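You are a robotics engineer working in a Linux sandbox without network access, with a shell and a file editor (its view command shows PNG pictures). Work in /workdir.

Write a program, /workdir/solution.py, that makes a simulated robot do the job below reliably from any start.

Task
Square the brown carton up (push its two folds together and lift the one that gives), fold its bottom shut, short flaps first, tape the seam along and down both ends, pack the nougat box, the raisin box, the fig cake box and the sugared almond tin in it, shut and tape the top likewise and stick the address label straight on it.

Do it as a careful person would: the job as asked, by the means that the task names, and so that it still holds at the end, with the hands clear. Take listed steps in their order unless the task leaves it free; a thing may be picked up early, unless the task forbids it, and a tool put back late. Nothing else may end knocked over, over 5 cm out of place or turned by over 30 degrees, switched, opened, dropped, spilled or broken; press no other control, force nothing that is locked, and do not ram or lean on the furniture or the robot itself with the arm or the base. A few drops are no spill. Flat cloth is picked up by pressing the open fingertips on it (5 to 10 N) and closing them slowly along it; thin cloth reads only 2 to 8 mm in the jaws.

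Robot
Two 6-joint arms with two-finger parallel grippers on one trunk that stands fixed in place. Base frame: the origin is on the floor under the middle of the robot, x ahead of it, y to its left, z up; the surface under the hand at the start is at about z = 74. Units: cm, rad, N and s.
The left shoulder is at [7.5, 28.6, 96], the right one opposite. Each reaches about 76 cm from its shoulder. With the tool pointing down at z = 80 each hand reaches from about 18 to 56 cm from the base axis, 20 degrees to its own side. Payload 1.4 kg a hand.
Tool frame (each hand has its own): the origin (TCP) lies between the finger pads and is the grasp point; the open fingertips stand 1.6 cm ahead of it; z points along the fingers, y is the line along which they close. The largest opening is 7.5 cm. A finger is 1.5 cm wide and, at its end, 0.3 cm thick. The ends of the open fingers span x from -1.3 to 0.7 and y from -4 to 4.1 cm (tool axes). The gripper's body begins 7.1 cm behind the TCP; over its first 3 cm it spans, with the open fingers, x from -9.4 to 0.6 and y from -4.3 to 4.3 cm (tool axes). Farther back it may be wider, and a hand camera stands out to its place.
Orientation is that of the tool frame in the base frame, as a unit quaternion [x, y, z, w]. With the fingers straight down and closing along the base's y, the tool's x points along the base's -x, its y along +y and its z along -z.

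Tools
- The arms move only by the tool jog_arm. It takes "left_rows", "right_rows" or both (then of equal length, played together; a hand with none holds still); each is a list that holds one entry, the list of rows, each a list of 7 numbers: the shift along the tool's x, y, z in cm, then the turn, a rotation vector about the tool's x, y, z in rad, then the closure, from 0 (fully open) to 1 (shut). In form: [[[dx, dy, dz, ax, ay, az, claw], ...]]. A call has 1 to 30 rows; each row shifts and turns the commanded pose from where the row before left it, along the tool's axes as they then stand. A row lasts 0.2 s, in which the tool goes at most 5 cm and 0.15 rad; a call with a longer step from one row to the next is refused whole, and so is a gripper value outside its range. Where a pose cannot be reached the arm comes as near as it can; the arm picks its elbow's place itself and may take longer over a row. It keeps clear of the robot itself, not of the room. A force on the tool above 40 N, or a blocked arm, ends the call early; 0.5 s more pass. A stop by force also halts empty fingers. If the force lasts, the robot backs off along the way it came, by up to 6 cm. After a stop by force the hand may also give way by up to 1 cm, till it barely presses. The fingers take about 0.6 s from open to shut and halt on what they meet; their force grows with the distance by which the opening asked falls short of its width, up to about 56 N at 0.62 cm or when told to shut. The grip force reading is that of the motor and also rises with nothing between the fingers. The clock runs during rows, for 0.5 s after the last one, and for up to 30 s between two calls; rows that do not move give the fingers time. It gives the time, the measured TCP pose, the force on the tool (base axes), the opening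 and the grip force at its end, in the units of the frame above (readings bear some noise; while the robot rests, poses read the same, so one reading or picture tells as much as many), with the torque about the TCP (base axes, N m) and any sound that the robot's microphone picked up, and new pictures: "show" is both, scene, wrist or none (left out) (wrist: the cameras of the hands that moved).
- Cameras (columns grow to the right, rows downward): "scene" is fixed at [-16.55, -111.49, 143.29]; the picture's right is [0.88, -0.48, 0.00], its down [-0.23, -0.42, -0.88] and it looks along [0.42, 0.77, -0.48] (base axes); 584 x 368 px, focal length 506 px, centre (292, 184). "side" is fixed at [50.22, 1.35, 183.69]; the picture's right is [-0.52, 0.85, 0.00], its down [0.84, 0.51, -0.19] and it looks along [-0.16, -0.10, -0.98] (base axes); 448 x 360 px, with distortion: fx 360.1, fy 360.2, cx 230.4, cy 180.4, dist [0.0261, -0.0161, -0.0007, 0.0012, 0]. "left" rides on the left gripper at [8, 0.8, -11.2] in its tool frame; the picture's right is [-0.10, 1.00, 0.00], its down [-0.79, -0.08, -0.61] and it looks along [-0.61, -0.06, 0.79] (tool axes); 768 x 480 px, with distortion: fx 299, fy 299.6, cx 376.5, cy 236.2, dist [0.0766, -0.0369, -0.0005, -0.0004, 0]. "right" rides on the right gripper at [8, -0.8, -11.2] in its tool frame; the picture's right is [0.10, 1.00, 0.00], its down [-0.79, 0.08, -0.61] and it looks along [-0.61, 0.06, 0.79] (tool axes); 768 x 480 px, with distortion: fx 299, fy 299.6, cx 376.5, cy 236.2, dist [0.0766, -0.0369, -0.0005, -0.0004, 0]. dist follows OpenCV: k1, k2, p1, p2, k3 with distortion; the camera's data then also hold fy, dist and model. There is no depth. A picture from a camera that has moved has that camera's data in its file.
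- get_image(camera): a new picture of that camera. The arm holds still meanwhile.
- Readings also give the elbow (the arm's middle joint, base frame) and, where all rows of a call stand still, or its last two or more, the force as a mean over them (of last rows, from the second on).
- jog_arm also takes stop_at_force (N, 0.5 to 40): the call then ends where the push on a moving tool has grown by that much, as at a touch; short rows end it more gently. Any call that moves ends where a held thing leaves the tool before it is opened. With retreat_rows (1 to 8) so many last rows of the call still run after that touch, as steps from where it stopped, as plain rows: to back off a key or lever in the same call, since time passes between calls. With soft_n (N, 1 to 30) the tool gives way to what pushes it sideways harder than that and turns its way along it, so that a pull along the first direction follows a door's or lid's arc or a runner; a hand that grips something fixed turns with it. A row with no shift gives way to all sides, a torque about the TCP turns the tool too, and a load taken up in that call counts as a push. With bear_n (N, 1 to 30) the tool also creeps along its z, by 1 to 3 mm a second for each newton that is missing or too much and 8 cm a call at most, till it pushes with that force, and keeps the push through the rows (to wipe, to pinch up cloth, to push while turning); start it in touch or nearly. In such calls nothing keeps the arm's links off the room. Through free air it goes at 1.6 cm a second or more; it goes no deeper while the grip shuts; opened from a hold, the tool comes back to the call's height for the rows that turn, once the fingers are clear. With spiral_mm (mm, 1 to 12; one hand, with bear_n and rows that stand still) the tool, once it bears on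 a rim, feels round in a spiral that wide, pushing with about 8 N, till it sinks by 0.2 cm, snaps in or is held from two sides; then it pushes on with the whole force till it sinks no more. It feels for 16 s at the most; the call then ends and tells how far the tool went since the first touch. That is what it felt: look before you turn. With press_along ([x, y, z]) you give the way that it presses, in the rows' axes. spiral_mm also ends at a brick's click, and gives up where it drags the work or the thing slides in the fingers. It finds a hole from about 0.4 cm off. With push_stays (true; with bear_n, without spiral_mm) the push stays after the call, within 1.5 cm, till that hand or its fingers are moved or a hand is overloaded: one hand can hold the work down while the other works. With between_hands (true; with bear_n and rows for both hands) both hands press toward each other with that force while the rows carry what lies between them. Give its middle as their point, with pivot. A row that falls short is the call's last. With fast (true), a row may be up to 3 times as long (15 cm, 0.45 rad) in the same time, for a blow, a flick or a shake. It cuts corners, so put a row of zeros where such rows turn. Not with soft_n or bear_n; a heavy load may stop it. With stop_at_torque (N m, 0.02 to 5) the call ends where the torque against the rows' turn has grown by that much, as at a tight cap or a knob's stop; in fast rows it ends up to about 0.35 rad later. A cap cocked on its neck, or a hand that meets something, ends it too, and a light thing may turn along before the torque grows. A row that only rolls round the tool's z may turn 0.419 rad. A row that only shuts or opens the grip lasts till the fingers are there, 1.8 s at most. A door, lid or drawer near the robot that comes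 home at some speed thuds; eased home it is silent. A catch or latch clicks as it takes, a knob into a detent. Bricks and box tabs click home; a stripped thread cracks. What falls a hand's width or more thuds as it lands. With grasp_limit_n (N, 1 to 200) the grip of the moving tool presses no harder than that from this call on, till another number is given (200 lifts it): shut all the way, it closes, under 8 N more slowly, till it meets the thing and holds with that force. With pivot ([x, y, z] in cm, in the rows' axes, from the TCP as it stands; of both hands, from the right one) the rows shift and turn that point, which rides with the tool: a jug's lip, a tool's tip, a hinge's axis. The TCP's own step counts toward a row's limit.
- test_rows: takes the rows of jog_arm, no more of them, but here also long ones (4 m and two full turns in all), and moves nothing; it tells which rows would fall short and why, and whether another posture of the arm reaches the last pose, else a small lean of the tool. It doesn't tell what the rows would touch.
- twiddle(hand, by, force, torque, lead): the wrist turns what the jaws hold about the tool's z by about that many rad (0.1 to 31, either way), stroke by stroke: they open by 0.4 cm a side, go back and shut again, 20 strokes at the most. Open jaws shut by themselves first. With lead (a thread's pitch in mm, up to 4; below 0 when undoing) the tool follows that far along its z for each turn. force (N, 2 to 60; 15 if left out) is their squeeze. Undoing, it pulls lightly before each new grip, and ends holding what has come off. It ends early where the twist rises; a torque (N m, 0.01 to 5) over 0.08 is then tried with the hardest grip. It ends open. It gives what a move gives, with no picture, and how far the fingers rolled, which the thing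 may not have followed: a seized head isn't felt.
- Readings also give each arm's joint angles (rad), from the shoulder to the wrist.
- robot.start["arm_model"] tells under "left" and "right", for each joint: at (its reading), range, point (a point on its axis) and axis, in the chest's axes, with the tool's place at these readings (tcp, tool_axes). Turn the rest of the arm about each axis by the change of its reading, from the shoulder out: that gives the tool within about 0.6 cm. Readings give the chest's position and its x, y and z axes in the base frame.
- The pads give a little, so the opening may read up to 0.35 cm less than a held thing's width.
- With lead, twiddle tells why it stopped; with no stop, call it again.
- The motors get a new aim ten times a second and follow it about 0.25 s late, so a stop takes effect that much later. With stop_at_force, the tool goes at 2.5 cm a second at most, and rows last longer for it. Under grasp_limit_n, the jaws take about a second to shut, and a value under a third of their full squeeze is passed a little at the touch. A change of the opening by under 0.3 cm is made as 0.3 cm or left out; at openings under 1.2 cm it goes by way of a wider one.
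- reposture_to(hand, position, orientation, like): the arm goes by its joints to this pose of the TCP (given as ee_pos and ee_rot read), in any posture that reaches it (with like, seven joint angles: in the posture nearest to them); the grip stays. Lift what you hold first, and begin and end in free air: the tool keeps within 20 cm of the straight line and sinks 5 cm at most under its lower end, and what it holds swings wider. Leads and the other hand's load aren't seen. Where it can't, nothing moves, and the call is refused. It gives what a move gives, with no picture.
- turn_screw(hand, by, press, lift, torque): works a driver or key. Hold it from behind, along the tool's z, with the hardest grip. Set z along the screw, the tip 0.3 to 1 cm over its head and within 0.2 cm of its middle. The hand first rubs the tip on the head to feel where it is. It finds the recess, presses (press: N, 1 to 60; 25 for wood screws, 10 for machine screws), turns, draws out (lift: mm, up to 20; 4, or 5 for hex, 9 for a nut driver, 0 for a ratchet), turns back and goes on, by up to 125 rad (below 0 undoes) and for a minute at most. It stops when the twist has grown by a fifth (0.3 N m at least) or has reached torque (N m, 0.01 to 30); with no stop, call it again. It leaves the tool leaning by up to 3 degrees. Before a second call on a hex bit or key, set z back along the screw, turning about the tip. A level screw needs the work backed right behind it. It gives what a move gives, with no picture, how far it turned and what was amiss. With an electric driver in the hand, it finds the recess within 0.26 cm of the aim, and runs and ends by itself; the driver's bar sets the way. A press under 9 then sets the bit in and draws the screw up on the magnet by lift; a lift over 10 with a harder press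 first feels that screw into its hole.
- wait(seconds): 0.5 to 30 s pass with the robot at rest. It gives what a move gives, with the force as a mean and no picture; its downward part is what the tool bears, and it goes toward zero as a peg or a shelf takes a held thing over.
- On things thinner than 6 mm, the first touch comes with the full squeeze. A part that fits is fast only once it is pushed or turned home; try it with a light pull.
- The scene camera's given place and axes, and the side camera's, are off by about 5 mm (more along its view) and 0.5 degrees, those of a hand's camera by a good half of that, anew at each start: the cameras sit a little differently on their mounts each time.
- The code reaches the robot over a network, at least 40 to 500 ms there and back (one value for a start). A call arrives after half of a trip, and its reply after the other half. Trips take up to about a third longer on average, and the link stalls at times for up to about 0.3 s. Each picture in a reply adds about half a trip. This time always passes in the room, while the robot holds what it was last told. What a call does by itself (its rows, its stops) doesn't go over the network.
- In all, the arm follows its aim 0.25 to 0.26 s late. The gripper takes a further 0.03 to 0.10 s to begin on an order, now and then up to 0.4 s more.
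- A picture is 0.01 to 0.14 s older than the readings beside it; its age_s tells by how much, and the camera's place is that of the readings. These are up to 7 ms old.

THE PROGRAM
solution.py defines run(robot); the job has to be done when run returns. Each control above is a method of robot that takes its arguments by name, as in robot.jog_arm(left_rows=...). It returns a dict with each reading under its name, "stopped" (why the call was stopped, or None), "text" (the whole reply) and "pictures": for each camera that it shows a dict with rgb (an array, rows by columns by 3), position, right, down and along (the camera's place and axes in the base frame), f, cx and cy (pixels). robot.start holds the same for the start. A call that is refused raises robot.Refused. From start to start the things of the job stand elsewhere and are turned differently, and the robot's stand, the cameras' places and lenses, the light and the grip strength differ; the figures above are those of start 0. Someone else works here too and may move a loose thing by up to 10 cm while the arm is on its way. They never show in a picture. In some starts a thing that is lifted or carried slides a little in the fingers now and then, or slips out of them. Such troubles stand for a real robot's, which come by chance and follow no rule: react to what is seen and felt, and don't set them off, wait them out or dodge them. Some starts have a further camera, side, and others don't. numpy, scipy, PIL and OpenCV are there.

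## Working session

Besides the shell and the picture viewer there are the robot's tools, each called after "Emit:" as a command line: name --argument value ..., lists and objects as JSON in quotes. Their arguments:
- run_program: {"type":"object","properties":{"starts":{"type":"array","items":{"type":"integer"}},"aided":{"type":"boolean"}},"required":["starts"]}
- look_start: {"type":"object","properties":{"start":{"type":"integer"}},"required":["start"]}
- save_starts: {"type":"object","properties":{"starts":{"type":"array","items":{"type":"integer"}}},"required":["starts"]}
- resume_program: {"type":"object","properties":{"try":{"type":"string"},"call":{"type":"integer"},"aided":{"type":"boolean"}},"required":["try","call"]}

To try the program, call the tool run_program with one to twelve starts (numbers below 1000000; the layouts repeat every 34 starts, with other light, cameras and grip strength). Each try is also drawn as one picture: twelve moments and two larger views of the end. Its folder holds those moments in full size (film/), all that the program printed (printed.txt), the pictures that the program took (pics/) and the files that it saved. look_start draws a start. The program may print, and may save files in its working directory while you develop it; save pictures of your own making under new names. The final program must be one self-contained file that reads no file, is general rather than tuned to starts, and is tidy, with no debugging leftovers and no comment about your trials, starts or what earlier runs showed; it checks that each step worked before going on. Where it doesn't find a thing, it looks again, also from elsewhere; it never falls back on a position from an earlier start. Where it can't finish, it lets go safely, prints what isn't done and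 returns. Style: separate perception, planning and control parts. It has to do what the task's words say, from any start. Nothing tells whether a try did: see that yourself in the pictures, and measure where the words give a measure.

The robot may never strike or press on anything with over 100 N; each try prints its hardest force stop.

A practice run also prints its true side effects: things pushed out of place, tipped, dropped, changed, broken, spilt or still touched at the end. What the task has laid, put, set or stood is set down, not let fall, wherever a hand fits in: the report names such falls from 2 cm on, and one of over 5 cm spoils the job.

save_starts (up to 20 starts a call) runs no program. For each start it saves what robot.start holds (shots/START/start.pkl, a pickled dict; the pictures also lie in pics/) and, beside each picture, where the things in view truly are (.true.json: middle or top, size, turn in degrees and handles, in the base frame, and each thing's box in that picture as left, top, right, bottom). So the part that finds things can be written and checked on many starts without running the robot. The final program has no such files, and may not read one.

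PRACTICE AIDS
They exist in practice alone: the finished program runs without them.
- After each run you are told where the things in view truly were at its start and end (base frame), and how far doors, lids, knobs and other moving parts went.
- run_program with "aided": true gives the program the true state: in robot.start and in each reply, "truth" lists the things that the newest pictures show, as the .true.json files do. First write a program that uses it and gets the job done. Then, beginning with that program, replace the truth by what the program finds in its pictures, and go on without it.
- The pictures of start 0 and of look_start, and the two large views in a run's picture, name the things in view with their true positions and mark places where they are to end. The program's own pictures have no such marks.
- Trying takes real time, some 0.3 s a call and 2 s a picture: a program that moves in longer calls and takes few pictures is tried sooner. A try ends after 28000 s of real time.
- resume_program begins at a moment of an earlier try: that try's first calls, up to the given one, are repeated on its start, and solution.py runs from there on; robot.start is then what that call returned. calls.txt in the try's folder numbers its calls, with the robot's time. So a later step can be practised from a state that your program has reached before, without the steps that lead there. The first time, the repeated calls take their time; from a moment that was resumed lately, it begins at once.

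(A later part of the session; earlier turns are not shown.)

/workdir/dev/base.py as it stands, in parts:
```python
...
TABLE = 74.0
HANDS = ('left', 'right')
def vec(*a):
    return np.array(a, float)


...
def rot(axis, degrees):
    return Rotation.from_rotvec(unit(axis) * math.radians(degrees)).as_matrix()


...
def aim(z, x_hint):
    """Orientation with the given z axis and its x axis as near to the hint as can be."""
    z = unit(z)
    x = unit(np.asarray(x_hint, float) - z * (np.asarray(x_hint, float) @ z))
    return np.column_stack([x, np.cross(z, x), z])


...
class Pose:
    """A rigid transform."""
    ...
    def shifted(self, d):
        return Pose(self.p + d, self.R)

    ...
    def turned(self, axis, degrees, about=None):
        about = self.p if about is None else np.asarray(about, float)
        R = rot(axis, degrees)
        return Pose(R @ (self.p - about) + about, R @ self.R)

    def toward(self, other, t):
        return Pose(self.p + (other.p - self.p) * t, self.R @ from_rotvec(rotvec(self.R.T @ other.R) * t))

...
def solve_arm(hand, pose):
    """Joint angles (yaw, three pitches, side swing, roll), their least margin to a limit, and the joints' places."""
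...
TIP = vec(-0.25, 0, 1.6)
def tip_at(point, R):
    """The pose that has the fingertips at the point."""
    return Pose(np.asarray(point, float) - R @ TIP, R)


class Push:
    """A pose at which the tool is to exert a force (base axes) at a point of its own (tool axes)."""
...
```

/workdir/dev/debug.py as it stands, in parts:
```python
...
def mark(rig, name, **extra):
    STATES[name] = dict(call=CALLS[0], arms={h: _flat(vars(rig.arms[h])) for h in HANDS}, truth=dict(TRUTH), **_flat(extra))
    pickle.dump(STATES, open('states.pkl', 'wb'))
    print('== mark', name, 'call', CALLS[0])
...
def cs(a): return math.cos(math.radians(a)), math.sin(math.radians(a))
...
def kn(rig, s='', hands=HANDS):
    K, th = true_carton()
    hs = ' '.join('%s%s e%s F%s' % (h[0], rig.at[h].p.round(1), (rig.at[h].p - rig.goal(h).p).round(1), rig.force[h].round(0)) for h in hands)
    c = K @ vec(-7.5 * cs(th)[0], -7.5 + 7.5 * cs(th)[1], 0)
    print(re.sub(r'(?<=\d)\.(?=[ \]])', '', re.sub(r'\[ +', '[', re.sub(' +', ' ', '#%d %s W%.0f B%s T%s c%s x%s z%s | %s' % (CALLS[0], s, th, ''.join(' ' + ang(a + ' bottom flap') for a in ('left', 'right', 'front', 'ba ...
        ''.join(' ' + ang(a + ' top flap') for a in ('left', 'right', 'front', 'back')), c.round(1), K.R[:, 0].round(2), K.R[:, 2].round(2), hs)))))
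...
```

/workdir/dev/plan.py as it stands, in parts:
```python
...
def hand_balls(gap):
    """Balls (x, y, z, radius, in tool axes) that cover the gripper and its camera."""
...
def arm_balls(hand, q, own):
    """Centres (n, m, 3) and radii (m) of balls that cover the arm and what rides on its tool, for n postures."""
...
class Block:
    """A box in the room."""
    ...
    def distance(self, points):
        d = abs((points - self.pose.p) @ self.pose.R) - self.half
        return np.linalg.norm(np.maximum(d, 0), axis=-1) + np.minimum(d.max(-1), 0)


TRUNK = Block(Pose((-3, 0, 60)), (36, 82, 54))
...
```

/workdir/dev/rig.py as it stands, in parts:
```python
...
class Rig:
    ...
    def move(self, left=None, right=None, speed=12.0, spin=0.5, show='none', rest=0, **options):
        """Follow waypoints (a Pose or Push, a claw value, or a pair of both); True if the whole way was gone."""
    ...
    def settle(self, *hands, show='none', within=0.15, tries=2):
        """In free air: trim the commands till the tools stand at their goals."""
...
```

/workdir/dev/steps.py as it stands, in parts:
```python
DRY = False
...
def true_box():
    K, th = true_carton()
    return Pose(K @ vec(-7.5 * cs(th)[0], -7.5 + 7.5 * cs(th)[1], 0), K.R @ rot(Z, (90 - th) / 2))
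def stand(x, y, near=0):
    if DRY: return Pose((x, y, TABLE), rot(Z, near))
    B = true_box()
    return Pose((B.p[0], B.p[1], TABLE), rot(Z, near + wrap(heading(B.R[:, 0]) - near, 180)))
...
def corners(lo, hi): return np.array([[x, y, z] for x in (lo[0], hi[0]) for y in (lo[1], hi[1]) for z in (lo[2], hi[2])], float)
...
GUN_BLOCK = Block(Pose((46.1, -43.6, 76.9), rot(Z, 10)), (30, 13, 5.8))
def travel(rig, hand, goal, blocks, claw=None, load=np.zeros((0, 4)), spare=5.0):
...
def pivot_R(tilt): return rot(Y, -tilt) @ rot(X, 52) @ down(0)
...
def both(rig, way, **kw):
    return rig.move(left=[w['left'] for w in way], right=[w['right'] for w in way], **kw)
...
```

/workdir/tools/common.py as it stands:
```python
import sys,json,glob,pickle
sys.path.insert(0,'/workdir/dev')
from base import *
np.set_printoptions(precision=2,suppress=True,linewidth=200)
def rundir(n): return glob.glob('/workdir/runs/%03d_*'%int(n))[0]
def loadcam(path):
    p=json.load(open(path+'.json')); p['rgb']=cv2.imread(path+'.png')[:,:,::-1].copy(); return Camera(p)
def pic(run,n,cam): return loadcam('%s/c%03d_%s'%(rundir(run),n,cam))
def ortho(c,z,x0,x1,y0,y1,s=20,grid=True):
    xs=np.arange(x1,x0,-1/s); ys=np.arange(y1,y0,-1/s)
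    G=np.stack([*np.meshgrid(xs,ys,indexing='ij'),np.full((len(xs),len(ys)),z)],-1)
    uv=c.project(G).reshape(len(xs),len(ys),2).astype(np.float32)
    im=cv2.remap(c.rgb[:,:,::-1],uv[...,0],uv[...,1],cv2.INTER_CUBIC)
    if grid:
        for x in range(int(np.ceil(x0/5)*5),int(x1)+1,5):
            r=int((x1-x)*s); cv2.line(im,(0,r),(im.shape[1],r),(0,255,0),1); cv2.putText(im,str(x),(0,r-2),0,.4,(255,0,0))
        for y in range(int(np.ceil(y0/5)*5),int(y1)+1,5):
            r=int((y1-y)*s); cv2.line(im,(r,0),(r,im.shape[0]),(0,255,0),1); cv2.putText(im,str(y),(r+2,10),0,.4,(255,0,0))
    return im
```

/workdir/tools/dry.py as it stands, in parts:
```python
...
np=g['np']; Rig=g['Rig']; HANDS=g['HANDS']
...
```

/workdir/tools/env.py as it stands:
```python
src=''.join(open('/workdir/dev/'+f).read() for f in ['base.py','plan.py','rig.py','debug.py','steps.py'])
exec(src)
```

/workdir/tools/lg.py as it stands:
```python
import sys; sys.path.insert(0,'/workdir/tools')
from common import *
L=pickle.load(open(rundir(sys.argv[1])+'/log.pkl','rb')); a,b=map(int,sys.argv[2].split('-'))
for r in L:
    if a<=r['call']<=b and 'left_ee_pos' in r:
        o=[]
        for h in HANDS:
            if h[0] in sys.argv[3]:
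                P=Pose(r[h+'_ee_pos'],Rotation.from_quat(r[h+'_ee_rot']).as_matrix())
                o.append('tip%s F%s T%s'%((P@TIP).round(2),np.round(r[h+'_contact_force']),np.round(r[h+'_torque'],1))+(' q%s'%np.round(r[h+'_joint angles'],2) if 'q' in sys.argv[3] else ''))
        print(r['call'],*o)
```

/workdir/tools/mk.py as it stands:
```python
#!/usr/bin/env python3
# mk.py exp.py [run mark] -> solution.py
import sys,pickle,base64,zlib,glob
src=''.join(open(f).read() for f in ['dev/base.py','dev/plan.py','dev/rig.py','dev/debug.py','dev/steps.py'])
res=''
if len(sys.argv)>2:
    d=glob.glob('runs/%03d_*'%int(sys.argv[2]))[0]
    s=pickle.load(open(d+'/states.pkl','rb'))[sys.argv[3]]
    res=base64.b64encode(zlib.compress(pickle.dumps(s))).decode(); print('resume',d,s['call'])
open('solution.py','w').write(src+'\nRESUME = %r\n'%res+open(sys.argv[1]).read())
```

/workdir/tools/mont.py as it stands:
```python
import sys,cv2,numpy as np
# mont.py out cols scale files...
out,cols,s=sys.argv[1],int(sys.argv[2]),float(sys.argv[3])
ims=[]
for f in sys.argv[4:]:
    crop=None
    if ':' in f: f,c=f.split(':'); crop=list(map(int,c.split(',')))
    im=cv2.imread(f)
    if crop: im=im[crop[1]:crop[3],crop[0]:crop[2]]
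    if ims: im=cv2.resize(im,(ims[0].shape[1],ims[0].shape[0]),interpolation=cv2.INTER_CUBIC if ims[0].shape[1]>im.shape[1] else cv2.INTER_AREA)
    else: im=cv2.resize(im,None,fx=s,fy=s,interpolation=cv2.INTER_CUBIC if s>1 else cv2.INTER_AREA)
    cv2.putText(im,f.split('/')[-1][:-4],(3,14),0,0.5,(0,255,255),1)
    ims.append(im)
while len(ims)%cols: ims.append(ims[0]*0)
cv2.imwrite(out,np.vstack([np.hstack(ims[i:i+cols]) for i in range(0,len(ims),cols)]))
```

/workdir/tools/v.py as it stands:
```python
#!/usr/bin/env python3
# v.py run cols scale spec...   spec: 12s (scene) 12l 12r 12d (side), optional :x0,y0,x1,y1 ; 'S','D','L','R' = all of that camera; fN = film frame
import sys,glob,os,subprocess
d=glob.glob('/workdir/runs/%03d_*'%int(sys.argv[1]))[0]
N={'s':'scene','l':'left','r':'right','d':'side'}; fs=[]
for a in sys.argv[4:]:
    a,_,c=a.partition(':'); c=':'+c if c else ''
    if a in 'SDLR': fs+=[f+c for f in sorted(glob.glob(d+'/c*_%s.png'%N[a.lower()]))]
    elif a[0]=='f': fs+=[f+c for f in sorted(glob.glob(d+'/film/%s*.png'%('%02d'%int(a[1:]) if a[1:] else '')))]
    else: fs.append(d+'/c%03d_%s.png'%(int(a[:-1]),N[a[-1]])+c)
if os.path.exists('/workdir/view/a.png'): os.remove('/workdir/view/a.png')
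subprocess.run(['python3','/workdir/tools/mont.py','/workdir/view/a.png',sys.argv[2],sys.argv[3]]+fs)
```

```bash
cd /workdir; ls runs | tail -5; ls runs/078*; cat tools/flipsearch.py tools/maps.py; python3 tools/v.py 78 2 1.5 233s 233r 2>&1 | tail -2; ls runs/078*/c2*
```

```text
074_start42
075_start42
076_start42
077_start42
078_start42
c217_scene.json
c217_scene.png
c218_scene.json
c218_scene.png
c219_scene.json
c219_scene.png
c220_scene.json
c220_scene.png
c221_scene.json
c221_scene.png
c222_scene.json
c222_scene.png
c223_scene.json
c223_scene.png
c225_scene.json
c225_scene.png
c226_left.json
c226_left.png
c226_scene.json
c226_scene.png
c230_scene.json
c230_scene.png
c233_right.json
c233_right.png
c233_scene.json
c233_scene.png
calls.txt
film
film.png
log.pkl
pics
printed.txt
solution.py
states.pkl
exec(open('/workdir/tools/env.py').read())
import itertools
pts=corners((-11.3,-7.8,-9.5),(11.3,7.8,7.9))
def mg(hand,P,gap):
    q,m,_=solve_arm(hand,P)
    if m<-0.3: return m
    c,r=arm_balls(hand,q,hand_balls(gap))
    return min(m,((c[0][9*2+1:,2]-r[19:]-TABLE).min()-0.5)/10,(TRUNK.distance(c[0])-r).min()/10)
def driver(H,sg,a,cam,t):
    # sg +1: left hand. H turned by a about y
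    R=aim(-Y*sg,Z*cam)@rot(Y,t)
    return H@Pose(R=rot(Y,a))@tip_at(Y*sg*7.85,R)
T=np.arange(-50,51,10)
def run(hand,x,y,yaw,dirn,cam,gap=7.5):
    sg=1 if hand=='left' else -1
    best=None; hist=[]
    for a in np.arange(0,181,15):
        depth=-(pts@rot(Y,a*dirn).T)[:,2].min()
        H=Pose((x,y,TABLE+depth+(1.5 if 0<a<180 else 0)),rot(Z,yaw))
        m=np.array([mg(hand,driver(H,sg,a*dirn,cam,t),gap) for t in T])
        if best is not None:
            m=np.minimum(m,ndimage.maximum_filter1d(best,3,mode='nearest'))
        best=m; hist.append(m)
    k=int(np.argmax(best)); path=[T[k]]
    for m in hist[-2::-1]:
        lo=max(k-1,0); k=lo+int(np.argmax(m[lo:k+2])); path.append(T[k])
    return best.max(),path[::-1]
for hand in HANDS:
  for dirn,cam in itertools.product((1,-1),(1,-1)):
    print(hand,dirn,cam,[round(run(hand,x,y,yaw,dirn,cam)[0],2) for x,y,yaw in ((48,-11,0),(52,-11,0),(56,-11,0),(48,-11,20),(48,-11,-20),(48,-2,0),(48,-20,0))],[int(t) for t in run(hand,50,-11,0,dirn,cam)[1]])
import sys; sys.path.insert(0,'/workdir/tools')
from common import *
ims=[]
for s in range(34):
    c=loadcam(f'/workdir/shots/{s}/pics/000_side')
    im=ortho(c,74.5,15,90,-75,50,s=2.4,grid=False)
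    for x in (30,40,50,60): cv2.line(im,(0,int((90-x)*2.4)),(6,int((90-x)*2.4)),(0,255,0),1)
    cv2.line(im,(int(50*2.4),0),(int(50*2.4),im.shape[0]),(0,255,0),1)
    for yb in (30,-30): cv2.circle(im,(int((50-yb)*2.4),int(84*2.4)),int(50*2.4),(255,0,0),1)
    cv2.putText(im,str(s),(2,12),0,.5,(0,0,255),2)
    ims.append(im)
ims.append(ims[0]*0)
cv2.imwrite('/workdir/view/a.png',np.vstack([np.hstack(ims[i:i+5]) for i in range(0,35,5)]))
runs/078_start42/c217_scene.json
runs/078_start42/c217_scene.png
runs/078_start42/c218_scene.json
runs/078_start42/c218_scene.png
runs/078_start42/c219_scene.json
runs/078_start42/c219_scene.png
runs/078_start42/c220_scene.json
runs/078_start42/c220_scene.png
runs/078_start42/c221_scene.json
runs/078_start42/c221_scene.png
runs/078_start42/c222_scene.json
runs/078_start42/c222_scene.png
runs/078_start42/c223_scene.json
runs/078_start42/c223_scene.png
runs/078_start42/c225_scene.json
runs/078_start42/c225_scene.png
runs/078_start42/c226_left.json
runs/078_start42/c226_left.png
runs/078_start42/c226_scene.json
runs/078_start42/c226_scene.png
runs/078_start42/c230_scene.json
runs/078_start42/c230_scene.png
runs/078_start42/c233_right.json
runs/078_start42/c233_right.png
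runs/078_start42/c233_scene.json
runs/078_start42/c233_scene.png
```

View /workdir/start0/pics/000_scene.png

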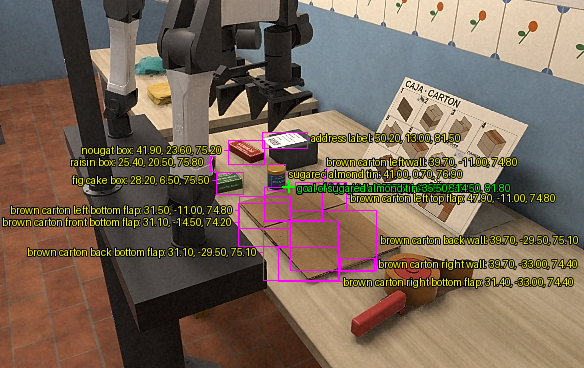

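```bash
cd /workdir; python3 tools/v.py 78 1 1.6 233s; python3 tools/maps.py >/dev/null 2>&1; cp view/a.png view/maps.png; python3 tools/v.py 78 1 1.6 233s
```

```text
(no output)
```

View /workdir/view/a.png

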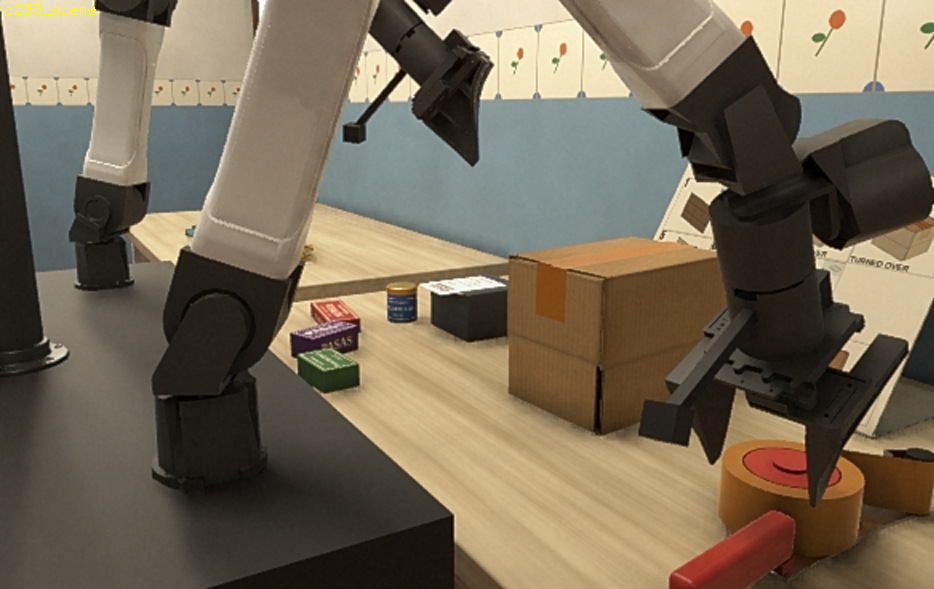

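View /workdir/view/maps.png

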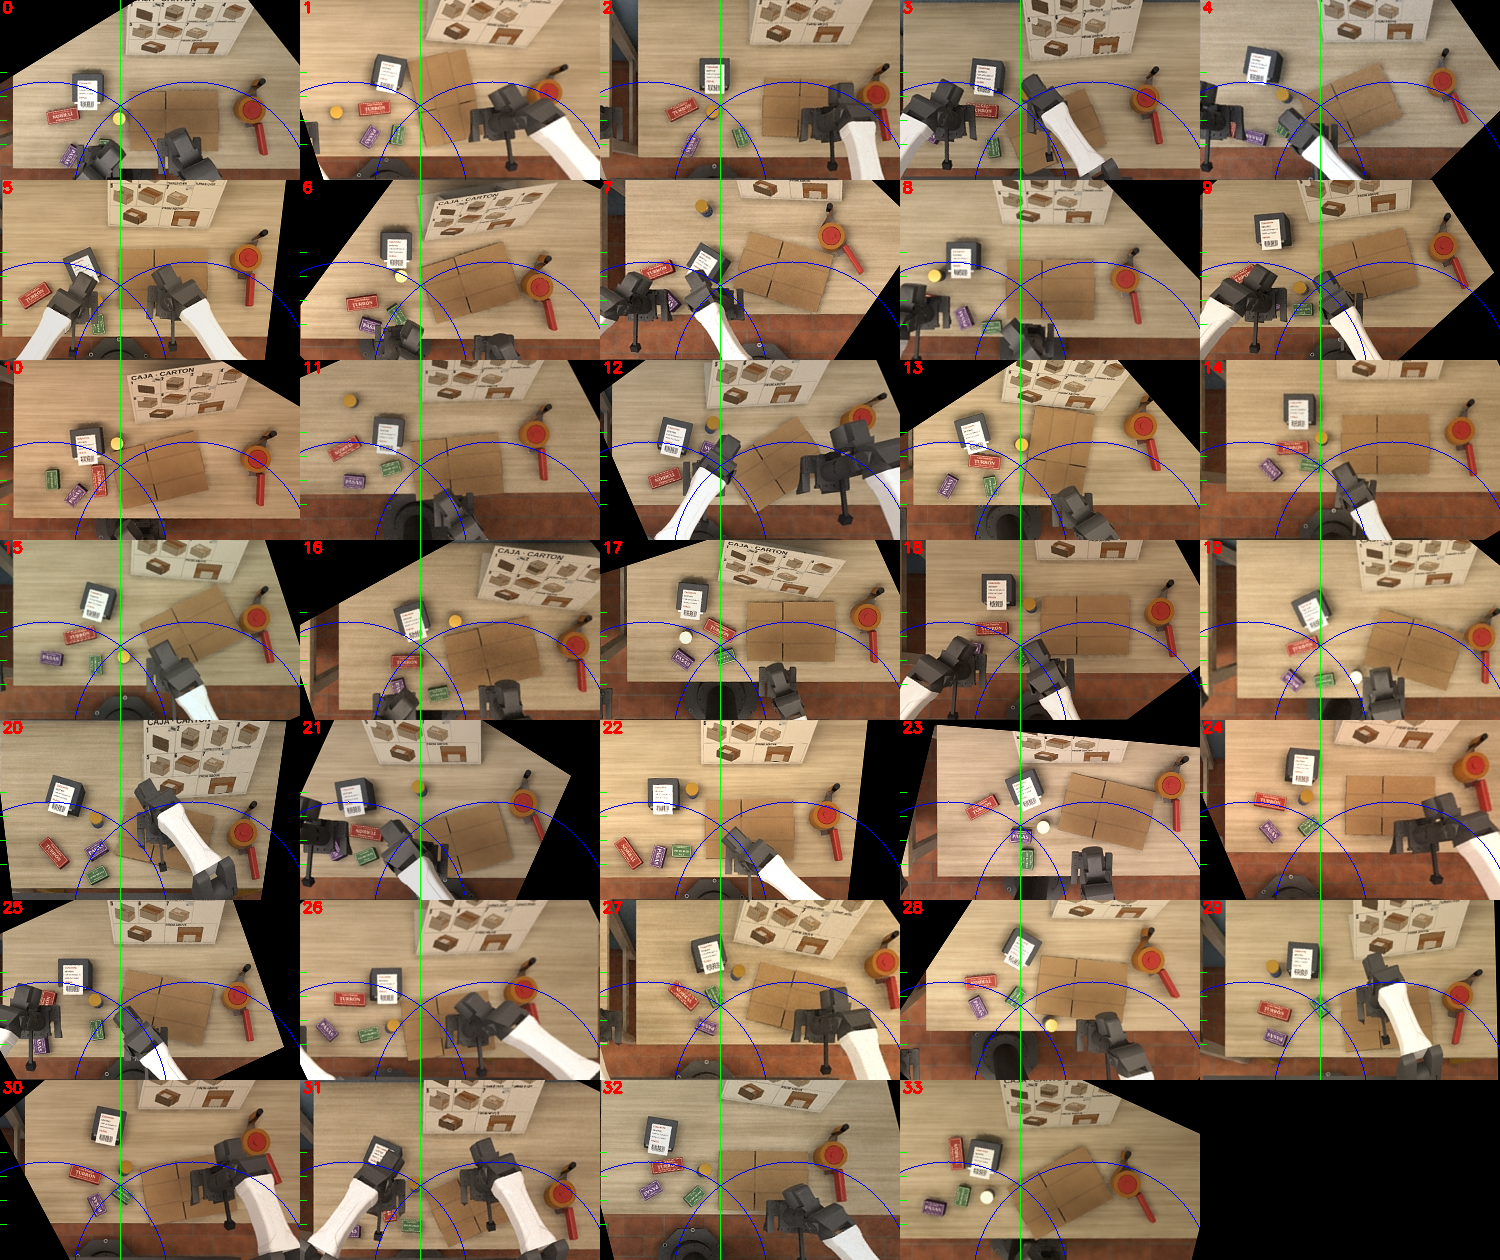

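```bash
cd /workdir; cat > tools/flipsearch.py <<'E'
exec(open('/workdir/tools/env.py').read())
import itertools
pts=corners((-11.3,-7.8,-11.1),(11.3,7.8,6.3))
def mg(hand,P,gap):
    q,m,_=solve_arm(hand,P)
    if m<-0.3: return m
    c,r=arm_balls(hand,q,hand_balls(gap))
    return min(m,((c[0][19:,2]-r[19:]-TABLE).min()-0.5)/10,(TRUNK.distance(c[0])-r).min()/10)
def driver(H,a,t):
    return H@Pose(R=rot(Y,a))@tip_at(Y*7.85,aim(-Y,Z)@rot(Y,t))
T=np.arange(-50,51,10)
def run(x,y,yaw,dirn,r0,total,lift=1.5,gap=7.5):
    best=None; hist=[]
    for a in np.arange(0,total+1,15):
        depth=-(pts@rot(Y,a*dirn).T)[:,2].min()
        H=Pose((x,y,TABLE+depth+(lift if 0<a<180 else 0)),rot(Z,yaw))
        m=np.array([mg('left',driver(H,a*dirn+r0,t),gap) for t in T])
        if best is not None:
            m=np.minimum(m,ndimage.maximum_filter1d(best,3,mode='nearest'))
        best=m; hist.append(m)
    k=int(np.argmax(best)); path=[T[k]]
    for m in hist[-2::-1]:
        lo=max(k-1,0); k=lo+int(np.argmax(m[lo:k+2])); path.append(T[k])
    return best.max(),path[::-1]
for total in (180,150):
  for x,y,yaw in ((48,-11,0),(48,-11,20),(48,-18,0),(48,-18,20),(44,-16,25),(54,-11,20)):
    for dirn in (1,-1):
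        res=[(run(x,y,yaw,dirn,r0,total),r0) for r0 in range(0,360,15)]
        (m,p),r0=max(res,key=lambda r:r[0][0])
        print(total,x,y,yaw,dirn,'%.2f'%m,r0,*[int(t) for t in p])
E
time python3 tools/flipsearch.py
```

```text
180 48 -11 0 1 0.14 120 50 40 30 30 20 10 0 0 0 -10 -20 -30 -40
180 48 -11 0 -1 0.23 300 -40 -30 -20 -10 0 0 0 0 0 0 10 20 30
180 48 -11 20 1 -0.01 75 -20 -10 0 0 0 0 0 0 0 0 0 0 10
180 48 -11 20 -1 0.06 300 -30 -20 -10 0 0 0 0 0 0 0 10 20 30
180 48 -18 0 1 0.18 120 50 40 30 30 30 20 10 0 0 -10 -20 -30 -40
180 48 -18 0 -1 0.29 285 -20 -10 -10 0 0 0 10 10 10 20 30 40 50
180 48 -18 20 1 0.10 75 -20 -10 0 0 0 0 0 0 0 0 0 0 10
180 48 -18 20 -1 0.12 285 10 0 -10 0 0 0 0 0 0 0 10 20 30
180 44 -16 25 1 -0.07 75 -20 -10 0 0 0 0 0 0 0 0 0 0 10
180 44 -16 25 -1 -0.00 300 -20 -20 -10 0 0 0 0 0 0 0 10 10 20
180 54 -11 20 1 0.15 75 -10 -10 0 0 0 0 0 0 0 0 0 0 10
180 54 -11 20 -1 0.20 285 0 -10 0 0 0 0 10 0 10 20 30 40 50
150 48 -11 0 1 0.27 135 50 40 30 20 10 0 0 0 0 0 -10
150 48 -11 0 -1 0.27 255 0 0 0 0 0 0 10 20 30 40 50
150 48 -11 20 1 0.33 105 50 40 30 20 10 10 10 10 10 10 20
150 48 -11 20 -1 0.33 255 20 10 10 10 10 10 10 20 30 40 50
150 48 -18 0 1 0.40 105 50 40 30 20 10 0 10 0 0 0 0
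150 48 -18 0 -1 0.40 255 0 0 0 0 0 10 10 20 30 40 50
150 48 -18 20 1 0.46 105 50 40 30 20 10 10 20 10 10 10 20
150 48 -18 20 -1 0.46 255 20 10 10 10 10 10 20 20 30 40 50
150 44 -16 25 1 0.25 120 50 40 30 20 20 20 20 20 20 20 30
150 44 -16 25 -1 0.25 255 30 20 10 10 10 10 20 20 30 40 50
150 54 -11 20 1 0.44 105 50 40 30 20 10 10 20 10 10 10 10
150 54 -11 20 -1 0.46 255 10 10 10 10 10 10 20 20 30 40 50
real	0m11.872s
user	0m11.654s
sys	0m0.139s
```

```bash
cd /workdir; cat >> dev/steps.py <<'E'

def roll_hands(H, a, out=0, f=0, r0=300, t=(-35, 25), ptilt=25):
    """H: level frame on the turning axis (y along it, to the left); a: how far the carton has turned."""
    tilt = t[0] + (t[1] - t[0]) * a / 180
    own = vec(-0.25 - 0.75 * np.clip(tilt / 5, -1, 1), 0, 1.6)
    R = rot(Y, r0 - a) @ aim(-Y, Z) @ rot(Y, tilt)
    L = H @ Pose(Y * (7.85 + out) - R @ vec(-0.25, 0, 1.6) + Y * (-(R @ (own - TIP))[1] * -1) * -1, R)
    L = H @ Pose(Y * (7.85 + out + 0.75 * abs(cs(tilt)[1])) - R @ TIP, R)
    Rr = rot(Z, 12) @ pivot_R(ptilt)
    return dict(left=Push(L, -H.R[:, 1] * f), right=Push(H @ tip_at(-Y * (8.1 + out), Rr), H.R[:, 1] * f))
def turn_back(rig, S, E, force=8.0):
    zg = 11.5
    pts = corners((-11.4, -7.9, -zg), (11.4, 7.9, 17.4 - zg))
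    depth = lambda a: -(pts @ rot(Y, -a).T)[:, 2].min()
    H = S.shifted(Z * zg)
    hull = Block(S.shifted(Z * 8.7), (23, 16, 17.4))
    travel(rig, 'left', roll_hands(H, 0, 3.5)['left'].pose, [hull], 0.1)
    travel(rig, 'right', roll_hands(H, 0, 3.5)['right'].pose, [hull, GUN_BLOCK], 1)
    rig.move(**roll_hands(H, 0, 2), rest=1, speed=8); rig.settle(*HANDS)
    rig.move(**roll_hands(H, 0), speed=4)
    rig.move(**roll_hands(H, 0, 0, force), speed=3, rest=1, show='scene'); kn(rig, 'held'); mark(rig, 'squeezed', stage=13.5)
    def at(a, lift=2.5):
        P = S.toward(E, a / 180); P.p[2] = TABLE + depth(a) + lift
        return P
    both(rig, [roll_hands(at(0, 3.5), 0, 0, force)], speed=6, rest=1, show='scene'); kn(rig, 'lifted')
    for a0 in range(0, 180, 45):
        both(rig, [roll_hands(at(a), a, 0, force) for a in range(a0 + 15, a0 + 46, 15)], speed=8, rest=1, show='scene'); kn(rig, 'turn%d' % (a0 + 45))
        assert DRY or abs(true_box().p[2] - at(a0 + 45).p[2]) < 3.5
    P = at(180, -0.4)
    rig.move(**roll_hands(P, 180, 0, force), speed=3, rest=1); kn(rig, 'down')
    rig.move(**roll_hands(P, 180, 0.5, 0), speed=3)
    both(rig, [roll_hands(P.shifted(Z), 180, 2), roll_hands(P.shifted(Z * 3), 180, 5)], speed=8, show='scene'); kn(rig, 'free', [])
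E
sed -i '/Y \* (-(R @ (own - TIP))/d; /own = vec(-0.25 - 0.75/d' dev/steps.py
cat >> dev/exp.py <<'E'
    if stage < 14:
        turn_back(rig, stand(58, -10, 8), Pose((47, -12, TABLE), rot(Z, 0))); mark(rig, 'over', stage=14)
E
python3 tools/mk.py dev/exp.py 78 gunback; python3 tools/dry.py | grep -o -e 'DRY.*' -e 'travel.*' -e 'dry.*' -e '.*Error.*'
```

```text
resume runs/078_start42 233
travel right margin -0.65 [-0.09  1.42  0.24  1.66  0.97  0.75] room [ 3.07 -0.08] [ 7.5 17.  31.4 -0.1  6.8 51.5 44.8 35.  50.1 36.4  4.8 18.9]
dry time 5 s, calls 234
```

```bash
cd /workdir; python3 - <<'E'
exec(open('/workdir/tools/env.py').read())
for pt in (25,40,55,70,85):
    print(pt,[round(solve_arm('right',roll_hands(Pose((x,y,z),rot(Z,yw)),0,0,8,ptilt=pt)['right'].pose)[1],2) for x,y,z,yw in ((58,-10,85.5,8),(52,-11,92,4),(47,-12,92,0),(47,-12,80,0),(47,-18,80,0),(47,-18,92,0))])
E
sed -i 's/t=(-35, 25), ptilt=25/t=(-35, 25), ptilt=55/' dev/steps.py
python3 tools/mk.py dev/exp.py 78 gunback; python3 tools/dry.py | grep -o -e 'DRY.*' -e 'travel.*' -e 'dry.*' -e '.*Error.*'
```

```text
25 [-0.52, np.float64(0.08), np.float64(0.42), np.float64(0.55), np.float64(0.51), np.float64(0.15)]
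40 [-0.08, np.float64(0.46), np.float64(0.47), np.float64(0.47), np.float64(0.45), np.float64(0.45)]
55 [np.float64(0.35), np.float64(0.36), np.float64(0.38), np.float64(0.38), np.float64(0.32), np.float64(0.32)]
70 [np.float64(0.24), np.float64(0.27), np.float64(0.29), np.float64(0.29), np.float64(0.19), np.float64(0.19)]
85 [np.float64(0.17), np.float64(0.2), np.float64(0.23), np.float64(0.06), np.float64(0.07), np.float64(0.07)]
resume runs/078_start42 233
dry time 33 s, calls 246
```

Emit:
resume_program --try "078_start42" --call 233 --aided true

```text
start 42: the program ran to its end; ended at 547 s after 9 calls; force stops 0; side effects: pc carton is still touched; pc carton back is still touched; picture: runs/079_start42/film.png
truly, at the start (base frame, cm): brown carton middle [44.7, -4.5, 74.2], turned -90.0 degrees; nougat box middle [39.6, 37.1, 75.2], turned -98.0 degrees; brown carton inside top [40.5, -4.5, 81.8], turned -90.0 degrees; raisin box middle [32.9, 23.4, 75.8], turned 22.0 degrees; fig cake box middle [29.1, 12.1, 75.5], turned 95.0 degrees; sugared almond tin middle [50.3, 34.2, 76.9], turned -42.0 degrees; address label middle [55.2, 23.0, 81.5], turned -90.0 degrees; brown carton front bottom flap middle [36.1, -4.5, 74.2], turned to 0.0 degrees (shut 90.0, open 0.0); brown carton left bottom flap middle [36.5, -1.0, 74.8], turned to 0.0 degrees (shut 90.0, open 0.0); brown carton back bottom flap middle [36.1, -19.5, 75.1], turned to 0.0 degrees (shut 90.0, open 0.0); brown carton left wall middle [44.7, -1.0, 74.8], turned to 2.0 degrees (shut 90.0, open 0.0); brown carton right bottom flap middle [36.5, -23.0, 74.4], turned to -0.0 degrees (shut 90.0, open 0.0); brown carton back wall middle [44.7, -19.5, 75.1], turned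 to 178.0 degrees (shut 90.0, open 0.0); brown carton right wall middle [44.7, -23.0, 74.4], turned to 2.0 degrees (shut 90.0, open 0.0); label feeder middle [57.8, 23.0, 77.7], turned -90.0 degrees; brown carton left top flap middle [52.9, -1.0, 74.8], turned to 0.0 degrees (shut 90.0, open 0.0)
truly, at the end (base frame, cm): brown carton middle [56.6, -2.5, 86.4], turned -178.0 degrees; nougat box middle [39.6, 37.1, 75.2], turned -98.0 degrees; brown carton inside top [57.2, -8.5, 92.8], turned -178.0 degrees; raisin box middle [32.9, 23.4, 75.8], turned 22.0 degrees; fig cake box middle [29.1, 12.1, 75.5], turned 95.0 degrees; sugared almond tin middle [50.3, 34.2, 76.9], turned -42.0 degrees; address label middle [55.2, 23.0, 81.5], turned -90.0 degrees; brown carton back wall middle [56.9, -17.1, 91.2], turned to 92.1 degrees (shut 90.0, open 0.0); brown carton front bottom flap middle [57.0, -4.6, 92.1], turned to 90.3 degrees (shut 90.0, open 0.0); brown carton back bottom flap middle [56.9, -12.0, 94.5], turned to 90.2 degrees (shut 90.0, open 0.0); brown carton right bottom flap middle [49.6, -8.8, 93.4], turned to 89.9 degrees (shut 90.0, open 0.0); brown carton back top flap middle [56.6, -19.8, 83.0], turned to 0.3 degrees (shut 90.0, open 0.0); brown carton right wall middle [45.6, -10.2, 89.4], turned to 87.9 degrees (shut 90.0, open 0.0); brown carton front top flap middle [56.3, -5.2, 78.2], turned to 0.5 degrees (shut 90.0, open 0.0); brown carton left bottom flap middle [64.3, -8.0, 92.5], turned to 89.9 degrees (shut 90.0, open 0.0); brown carton right top flap middle [45.3, -12.8, 81.5], turned to -0.0 degrees (shut 90.0, open 0.0)
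truly, parts that move: brown carton front bottom flap turns from 90 (shut) to 0 (open) degrees: 0 at the start, 0 to 90.3 on the way, 90.3 at the end; brown carton left bottom flap turns from 90 (shut) to 0 (open) degrees: 0 at the start, 0 to 90 on the way, 89.9 at the end; brown carton back bottom flap turns from 90 (shut) to 0 (open) degrees: 0 at the start, 0 to 90.3 on the way, 90.2 at the end; brown carton left wall turns from 90 (shut) to 0 (open) degrees: 2 at the start, 2 to 2 on the way, 2 at the end; brown carton right bottom flap turns from 90 (shut) to 0 (open) degrees: -0 at the start, -0 to 90 on the way, 89.9 at the end; brown carton back wall turns from 90 (shut) to 0 (open) degrees: 178 at the start, 92.1 to 178 on the way, 92.1 at the end; brown carton right wall turns from 90 (shut) to 0 (open) degrees: 2 at the start, 2 to 87.9 on the way, 87.9 at the end; brown carton left top flap turns from 90 (shut) to 0 (open) degrees: 0 at the start, 0 to 0 on the way, 0 at the end
#240 held W88 B 90 90 90 90 T 0~ -0 1 0 c[58.2 -9.5 86.4] x[1 0.1 -0 ] z[-0 0 -1] | l[55.7 -0.9 86.4] e[-0.1 -0.5 0.3] F[-2 7 0] r[58.1 -18.8 85.8] e[-0.3 0.4 -0 ] F[0 -8 -0]
== mark squeezed call 240
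#241 lifted W88 B 90 90 90 90 T 0~ -0 1 0 c[58.5 -9.4 86.6] x[0.98 0.18 0 ] z[0.01 -0.03 -1 ] | l[55.7 -1 90 ] e[-0.1 -0.6 0.5] F[0 6 -1] r[58.1 -18.8 89.5] e[-0.3 0.5 0.1] F[-1 -4 -1]
#242 turn45 W88 B 90 90 90 90 T 0~ -0 0 0 c[56.7 -9.8 88.8] x[1 0.04 -0.06] z[-0.04 -0.31 -0.95] | l[52.8 -1.6 90.4] e[-0.9 -0.8 -2.1] F[-2 5 -2] r[54.9 -18.4 94.1] e[-0.4 1.4 1 ] F[2 -6 1]
Traceback (most recent call last):
  File "solution.py", line 612, in run
    experiment(rig, restore(rig))
    ~~~~~~~~~~^^^^^^^^^^^^^^^^^^^
  File "solution.py", line 1049, in experiment
    turn_back(rig, stand(58, -10, 8), Pose((47, -12, TABLE), rot(Z, 0))); mark(rig, 'over', stage=14)
    ~~~~~~~~~^^^^^^^^^^^^^^^^^^^^^^^^^^^^^^^^^^^^^^^^^^^^^^^^^^^^^^^^^^^
  File "solution.py", line 1004, in turn_back
    assert DRY or abs(true_box().p[2] - at(a0 + 45).p[2]) < 3.5
           ^^^^^^^^^^^^^^^^^^^^^^^^^^^^^^^^^^^^^^^^^^^^^^^^^^^^
AssertionError
```

```bash
cd /workdir; python3 tools/v.py 79 3 1.5 240s:250,60,560,300 241s:250,60,560,300 242s:250,60,560,300; python3 tools/lg.py 79 236-242 lr
```

```text
236 tip[56.58  0.71 85.07] F[-1.  0.  0.] T[-0.  0. -0.] tip[ 58.68 -19.75  84.83] F[ 1. -1. -0.] T[ 0.  0. -0.]
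237 tip[56.79  0.56 85.27] F[-1.  1.  1.] T[ 0.  -0.  -0.1] tip[ 59.22 -19.74  85.79] F[-1.  0. -0.] T[-0. -0.  0.]
238 tip[56.77  0.54 85.25] F[-1.  0. -0.] T[ 0.  -0.1 -0. ] tip[ 59.23 -19.75  85.79] F[ 1. -0. -0.] T[-0. -0.  0.]
239 tip[56.96 -1.53 86.02] F[-1.  1.  1.] T[ 0. -0. -0.] tip[ 58.97 -17.77  85.58] F[ 4. -2.  0.] T[0. 0. 0.]
240 tip[56.82 -1.98 85.81] F[-2.  7.  0.] T[-0.1  0.   0.1] tip[ 58.57 -17.31  85.46] F[ 0. -8. -0.] T[-0.  0. -0.]
241 tip[56.82 -2.07 89.49] F[ 0.  6. -1.] T[ 0.1  0.  -0. ] tip[ 58.57 -17.25  89.11] F[-1. -4. -1.] T[-0.  -0.  -0.1]
242 tip[53.61 -3.   90.54] F[-2.  5. -2.] T[0.2 0.1 0. ] tip[ 55.4  -16.89  93.77] F[ 2. -6.  1.] T[-0.  0.  0.]
```

View /workdir/view/a.png

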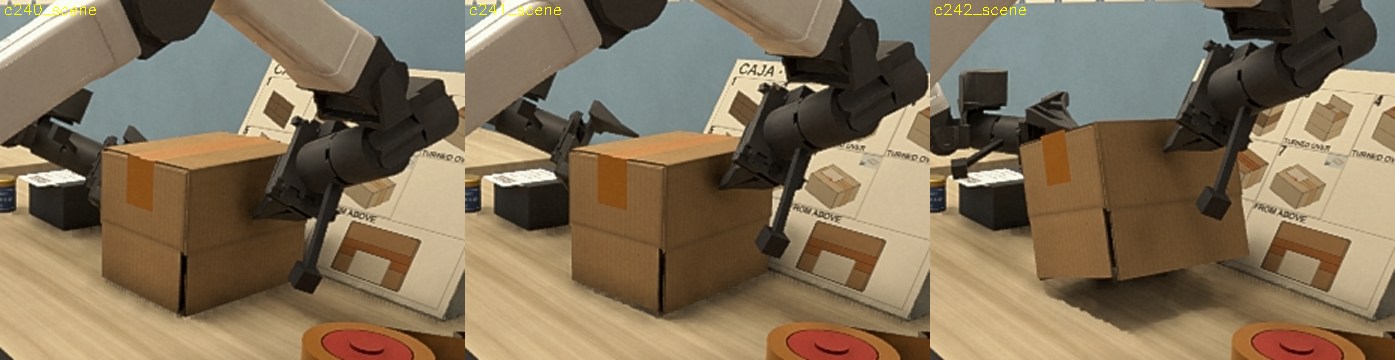

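```bash
cd /workdir
cat > dev/exp3.py <<'E'
def experiment(rig, s):
    H = stand(58, -10, 8).shifted(Z * 11.3)
    def trial(f, name, **k):
        nonlocal H
        H = stand(58, -10, 8).shifted(Z * 10.8)
        rig.move(**roll_hands(H, 0, 1.5, 0, **k), rest=1, speed=6); rig.settle(*HANDS)
        rig.move(**roll_hands(H, 0, 0, f, **k), speed=3, rest=2)
        rig.move(**roll_hands(H.shifted(Z * 2), 0, 0, f, **k), speed=3, rest=5, show='scene'); kn(rig, name + ' f%d' % f)
        rig.move(**roll_hands(H.shifted(Z * 0.2), 0, 0, f, **k), speed=3, rest=1)
        rig.move(**roll_hands(H.shifted(Z * 0.2), 0, 1.5, 0, **k), speed=4, rest=1, show='scene')
    for f in (8, 13, 18): trial(f, 'straight')
    for f in (8, 13): trial(f, 'level', t=(0, 0), r0=270)
    for f in (5, 8, 13): trial(f, 'slant', t=(20, 0), r0=250)
E
python3 tools/mk.py dev/exp3.py 79 squeezed; python3 tools/dry.py | grep -o -e 'DRY.*' -e 'travel.*' -e 'dry.*' -e '.*Error.*'
```

```text
resume runs/079_start42 240
DRY #266 trial:1016 experiment:1023 left margin -0.37 [-0.23  1.6   0.24  0.98 -1.45  0.  ] trunk 15.4
DRY #267 trial:1017 experiment:1023 left margin -0.35 [-0.25  1.6   0.24  0.9  -1.45  0.07] trunk 15.0
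DRY #268 trial:1018 experiment:1023 left margin -0.32 [-0.29  1.53  0.24  0.83 -1.43  0.18] trunk 15.5
DRY #269 trial:1019 experiment:1023 left margin -0.32 [-0.29  1.6   0.24  0.78 -1.43  0.18] trunk 15.0
DRY #270 trial:1020 experiment:1023 left margin -0.37 [-0.23  1.56  0.24  0.99 -1.45  0.  ] trunk 15.4
DRY #271 trial:1016 experiment:1023 left margin -0.37 [-0.23  1.58  0.24  0.98 -1.45  0.  ] trunk 15.7
DRY #272 trial:1017 experiment:1023 left margin -0.36 [-0.25  1.58  0.24  0.93 -1.45  0.05] trunk 14.9
DRY #273 trial:1018 experiment:1023 left margin -0.32 [-0.3   1.53  0.24  0.82 -1.43  0.17] trunk 15.4
DRY #274 trial:1019 experiment:1023 left margin -0.32 [-0.3   1.59  0.24  0.77 -1.43  0.17] trunk 14.9
DRY #275 trial:1020 experiment:1023 left margin -0.37 [-0.23  1.56  0.24  0.99 -1.45  0.  ] trunk 15.2
DRY #276 trial:1016 experiment:1023 left margin -0.37 [-0.23  1.58  0.24  0.98 -1.45  0.  ] trunk 15.7
DRY #277 trial:1017 experiment:1023 left margin -0.36 [-0.24  1.58  0.24  0.94 -1.45  0.04] trunk 14.7
DRY #278 trial:1018 experiment:1023 left margin -0.32 [-0.33  1.52  0.24  0.8  -1.42  0.17] trunk 15.2
DRY #279 trial:1019 experiment:1023 left margin -0.32 [-0.33  1.59  0.24  0.75 -1.42  0.17] trunk 14.8
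DRY #280 trial:1020 experiment:1023 left margin -0.37 [-0.23  1.56  0.24  0.99 -1.45  0.  ] trunk 15.0
dry time 83 s, calls 280
```

```bash
cd /workdir; python3 - <<'E'
s=open('dev/exp3.py').read()
s=s.replace("    for f in (5, 8, 13): trial(f, 'slant', t=(20, 0), r0=250)\n","""    rig.move(**roll_hands(H, 0, 4, 0, t=(0, 0), r0=270))
    travel(rig, 'left', roll_hands(H, 0, 3.5, t=(27, 0), r0=105)['left'].pose, [Block(H.shifted(-Z * 2), (23, 16, 17.4))])
    for f in (5, 8, 13): trial(f, 'slant', t=(27, 0), r0=105)
""").replace("    for f in (8, 13): trial(f, 'level', t=(0, 0), r0=270)","    for f in (8, 13): trial(f, 'level', t=(-12, 0), r0=270)").replace("t=(0, 0)","t=(-12, 0)")
open('dev/exp3.py','w').write(s)
E
python3 tools/mk.py dev/exp3.py 79 squeezed; python3 tools/dry.py | grep -o -e 'DRY.*' -e 'travel.*' -e 'dry.*' -e '.*Error.*' | head
```

```text
resume runs/079_start42 240
dry time 98 s, calls 283
```

Emit:
resume_program --try "079_start42" --call 240 --aided true

```text
start 42: the program ran to its end; ended at 668 s after 57 calls; force stops 0; side effects: none; picture: runs/080_start42/film.png
truly, at the start (base frame, cm): brown carton middle [44.7, -4.5, 74.2], turned -90.0 degrees; nougat box middle [39.6, 37.1, 75.2], turned -98.0 degrees; brown carton inside top [40.5, -4.5, 81.8], turned -90.0 degrees; raisin box middle [32.9, 23.4, 75.8], turned 22.0 degrees; fig cake box middle [29.1, 12.1, 75.5], turned 95.0 degrees; sugared almond tin middle [50.3, 34.2, 76.9], turned -42.0 degrees; address label middle [55.2, 23.0, 81.5], turned -90.0 degrees; brown carton front bottom flap middle [36.1, -4.5, 74.2], turned to 0.0 degrees (shut 90.0, open 0.0); brown carton left bottom flap middle [36.5, -1.0, 74.8], turned to 0.0 degrees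 (shut 90.0, open 0.0); brown carton back bottom flap middle [36.1, -19.5, 75.1], turned to 0.0 degrees (shut 90.0, open 0.0); brown carton left wall middle [44.7, -1.0, 74.8], turned to 2.0 degrees (shut 90.0, open 0.0); brown carton right bottom flap middle [36.5, -23.0, 74.4], turned to -0.0 degrees (shut 90.0, open 0.0); brown carton back wall middle [44.7, -19.5, 75.1], turned to 178.0 degrees (shut 90.0, open 0.0); brown carton right wall middle [44.7, -23.0, 74.4], turned to 2.0 degrees (shut 90.0, open 0.0); label feeder middle [57.8, 23.0, 77.7], turned -90.0 degrees; brown carton left top flap middle [52.9, -1.0, 74.8], turned to 0.0 degrees (shut 90.0, open 0.0)
truly, at the end (base frame, cm): brown carton middle [59.1, 2.0, 86.4], turned 172.0 degrees; nougat box middle [39.6, 37.1, 75.2], turned -98.0 degrees; brown carton inside top [58.1, -5.6, 90.6], turned 172.0 degrees; raisin box middle [32.9, 23.4, 75.8], turned 22.0 degrees; fig cake box middle [29.1, 12.1, 75.5], turned 95.0 degrees; sugared almond tin middle [50.3, 34.2, 76.9], turned -42.0 degrees; address label middle [55.2, 23.0, 81.5], turned -90.0 degrees; brown carton back wall middle [56.5, -13.2, 86.4], turned to 92.1 degrees (shut 90.0, open 0.0); brown carton back top flap middle [56.5, -13.2, 77.8], turned to 0.2 degrees (shut 90.0, open 0.0); brown carton front top flap middle [59.1, 1.9, 77.8], turned to 1.0 degrees (shut 90.0, open 0.0); brown carton back bottom flap middle [57.0, -9.4, 91.2], turned to 90.1 degrees (shut 90.0, open 0.0); brown carton front bottom flap middle [58.6, -1.8, 91.2], turned to 90.1 degrees (shut 90.0, open 0.0); brown carton right bottom flap middle [50.5, -4.7, 90.8], turned to 89.8 degrees (shut 90.0, open 0.0); brown carton right wall middle [46.7,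 -4.1, 86.4], turned to 87.9 degrees (shut 90.0, open 0.0); brown carton left bottom flap middle [65.1, -6.5, 90.8], turned to 89.8 degrees (shut 90.0, open 0.0); brown carton right top flap middle [46.7, -4.1, 78.2], turned to -0.0 degrees (shut 90.0, open 0.0)
truly, parts that move: brown carton front bottom flap turns from 90 (shut) to 0 (open) degrees: 0 at the start, 0 to 90.3 on the way, 90.1 at the end; brown carton left bottom flap turns from 90 (shut) to 0 (open) degrees: 0 at the start, 0 to 90 on the way, 89.8 at the end; brown carton back bottom flap turns from 90 (shut) to 0 (open) degrees: 0 at the start, 0 to 90.2 on the way, 90.1 at the end; brown carton left wall turns from 90 (shut) to 0 (open) degrees: 2 at the start, 2 to 2 on the way, 2 at the end; brown carton right bottom flap turns from 90 (shut) to 0 (open) degrees: -0 at the start, -0 to 90 on the way, 89.8 at the end; brown carton back wall turns from 90 (shut) to 0 (open) degrees: 178 at the start, 92.1 to 178 on the way, 92.1 at the end; brown carton right wall turns from 90 (shut) to 0 (open) degrees: 2 at the start, 2 to 87.9 on the way, 87.9 at the end; brown carton left top flap turns from 90 (shut) to 0 (open) degrees: 0 at the start, 0 to 0 on the way, 0 at the end
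#245 straight f8 W88 B 90 90 90 90 T 0~ -0 1 0 c[59 -9.1 87.2] x[0.99 0.07 -0.07] z[-0.08 0.01 -1 ] | l[56.1 -0.5 86.9] e[-0.3 -0.3 -0.5] F[1 8 -2] r[57.9 -18.4 87.2] e[-0.4 0.7 0 ] F[0 -7 -2]
#252 straight f13 W88 B 90 90 90 90 T 0~ -0 1 0 c[59.3 -8.8 87.4] x[0.99 0.04 -0.1 ] z[-0.1 0.01 -0.99] | l[56.4 -0.4 87.2] e[-0.5 -0.7 -0.2] F[0 11 -2] r[57.8 -17.9 87.6] e[-0.1 0.8 0.4] F[1 -12 -1]
#259 straight f18 W88 B 90 90 90 90 T 0~ -0 1 0 c[59.1 -8.3 87.3] x[1 0 -0.09] z[-0.09 0.01 -1 ] | l[56.1 -0 87 ] e[-1 -0.6 -0.3] F[2 16 -1] r[56.7 -17.1 87.3] e[-0.7 1.2 0.2] F[-1 -16 -0]
#266 level f8 W88 B 90 90 90 90 T 0~ -0 -0 1 c[57.5 -7.1 86.4] x[1 -0.09 -0 ] z[-0 0 -1] | l[58.2 1.4 86.6] e[0.3 0.3 -0.2] F[2 7 2] r[56.2 -16.5 87.5] e[-0.7 1.3 0.4] F[-1 -6 -1]
#273 level f13 W88 B 90 90 90 90 T 0~ -0 -0 1 c[57.2 -6.1 86.4] x[0.99 -0.16 -0 ] z[-0 0 -1] | l[58.1 2.3 86.5] e[0.2 0.1 -0.3] F[5 10 3] r[54.8 -15.2 87.4] e[-1 1.6 0.2] F[-2 -9 -1]
#283 slant f5 W88 B 90 90 90 90 T 0~ -0 -0 0 c[57.4 -5.9 87.2] x[0.99 -0.11 -0.02] z[-0.01 0.03 -1 ] | l[57.6 3 86.1] e[-0.7 -0.5 -0.8] F[1 4 -2] r[54.8 -15 87.4] e[-0 0.5 0.2] F[0 -4 -1]
#288 slant f8 W88 B 90 90 90 90 T 0~ -0 -0 0 c[57.6 -5.7 87.4] x[0.99 -0.12 -0.02] z[-0.02 0.02 -1 ] | l[57.6 3.1 86.2] e[-0.9 -0.7 -0.8] F[2 6 -2] r[54.9 -14.6 87.2] e[-0.2 0.6 0.1] F[-1 -6 -1]
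#295 slant f13 W88 B 90 90 90 90 T 0~ -0 1 0 c[57.7 -5.7 88 ] x[0.99 -0.13 -0.01] z[-0.01 0.02 -1 ] | l[57.7 2.8 86.9] e[-1.1 -1.2 -0 ] F[2 12 -1] r[55 -14.4 86.8] e[-0.2 0.5 -0.3] F[-2 -11 -2]
```

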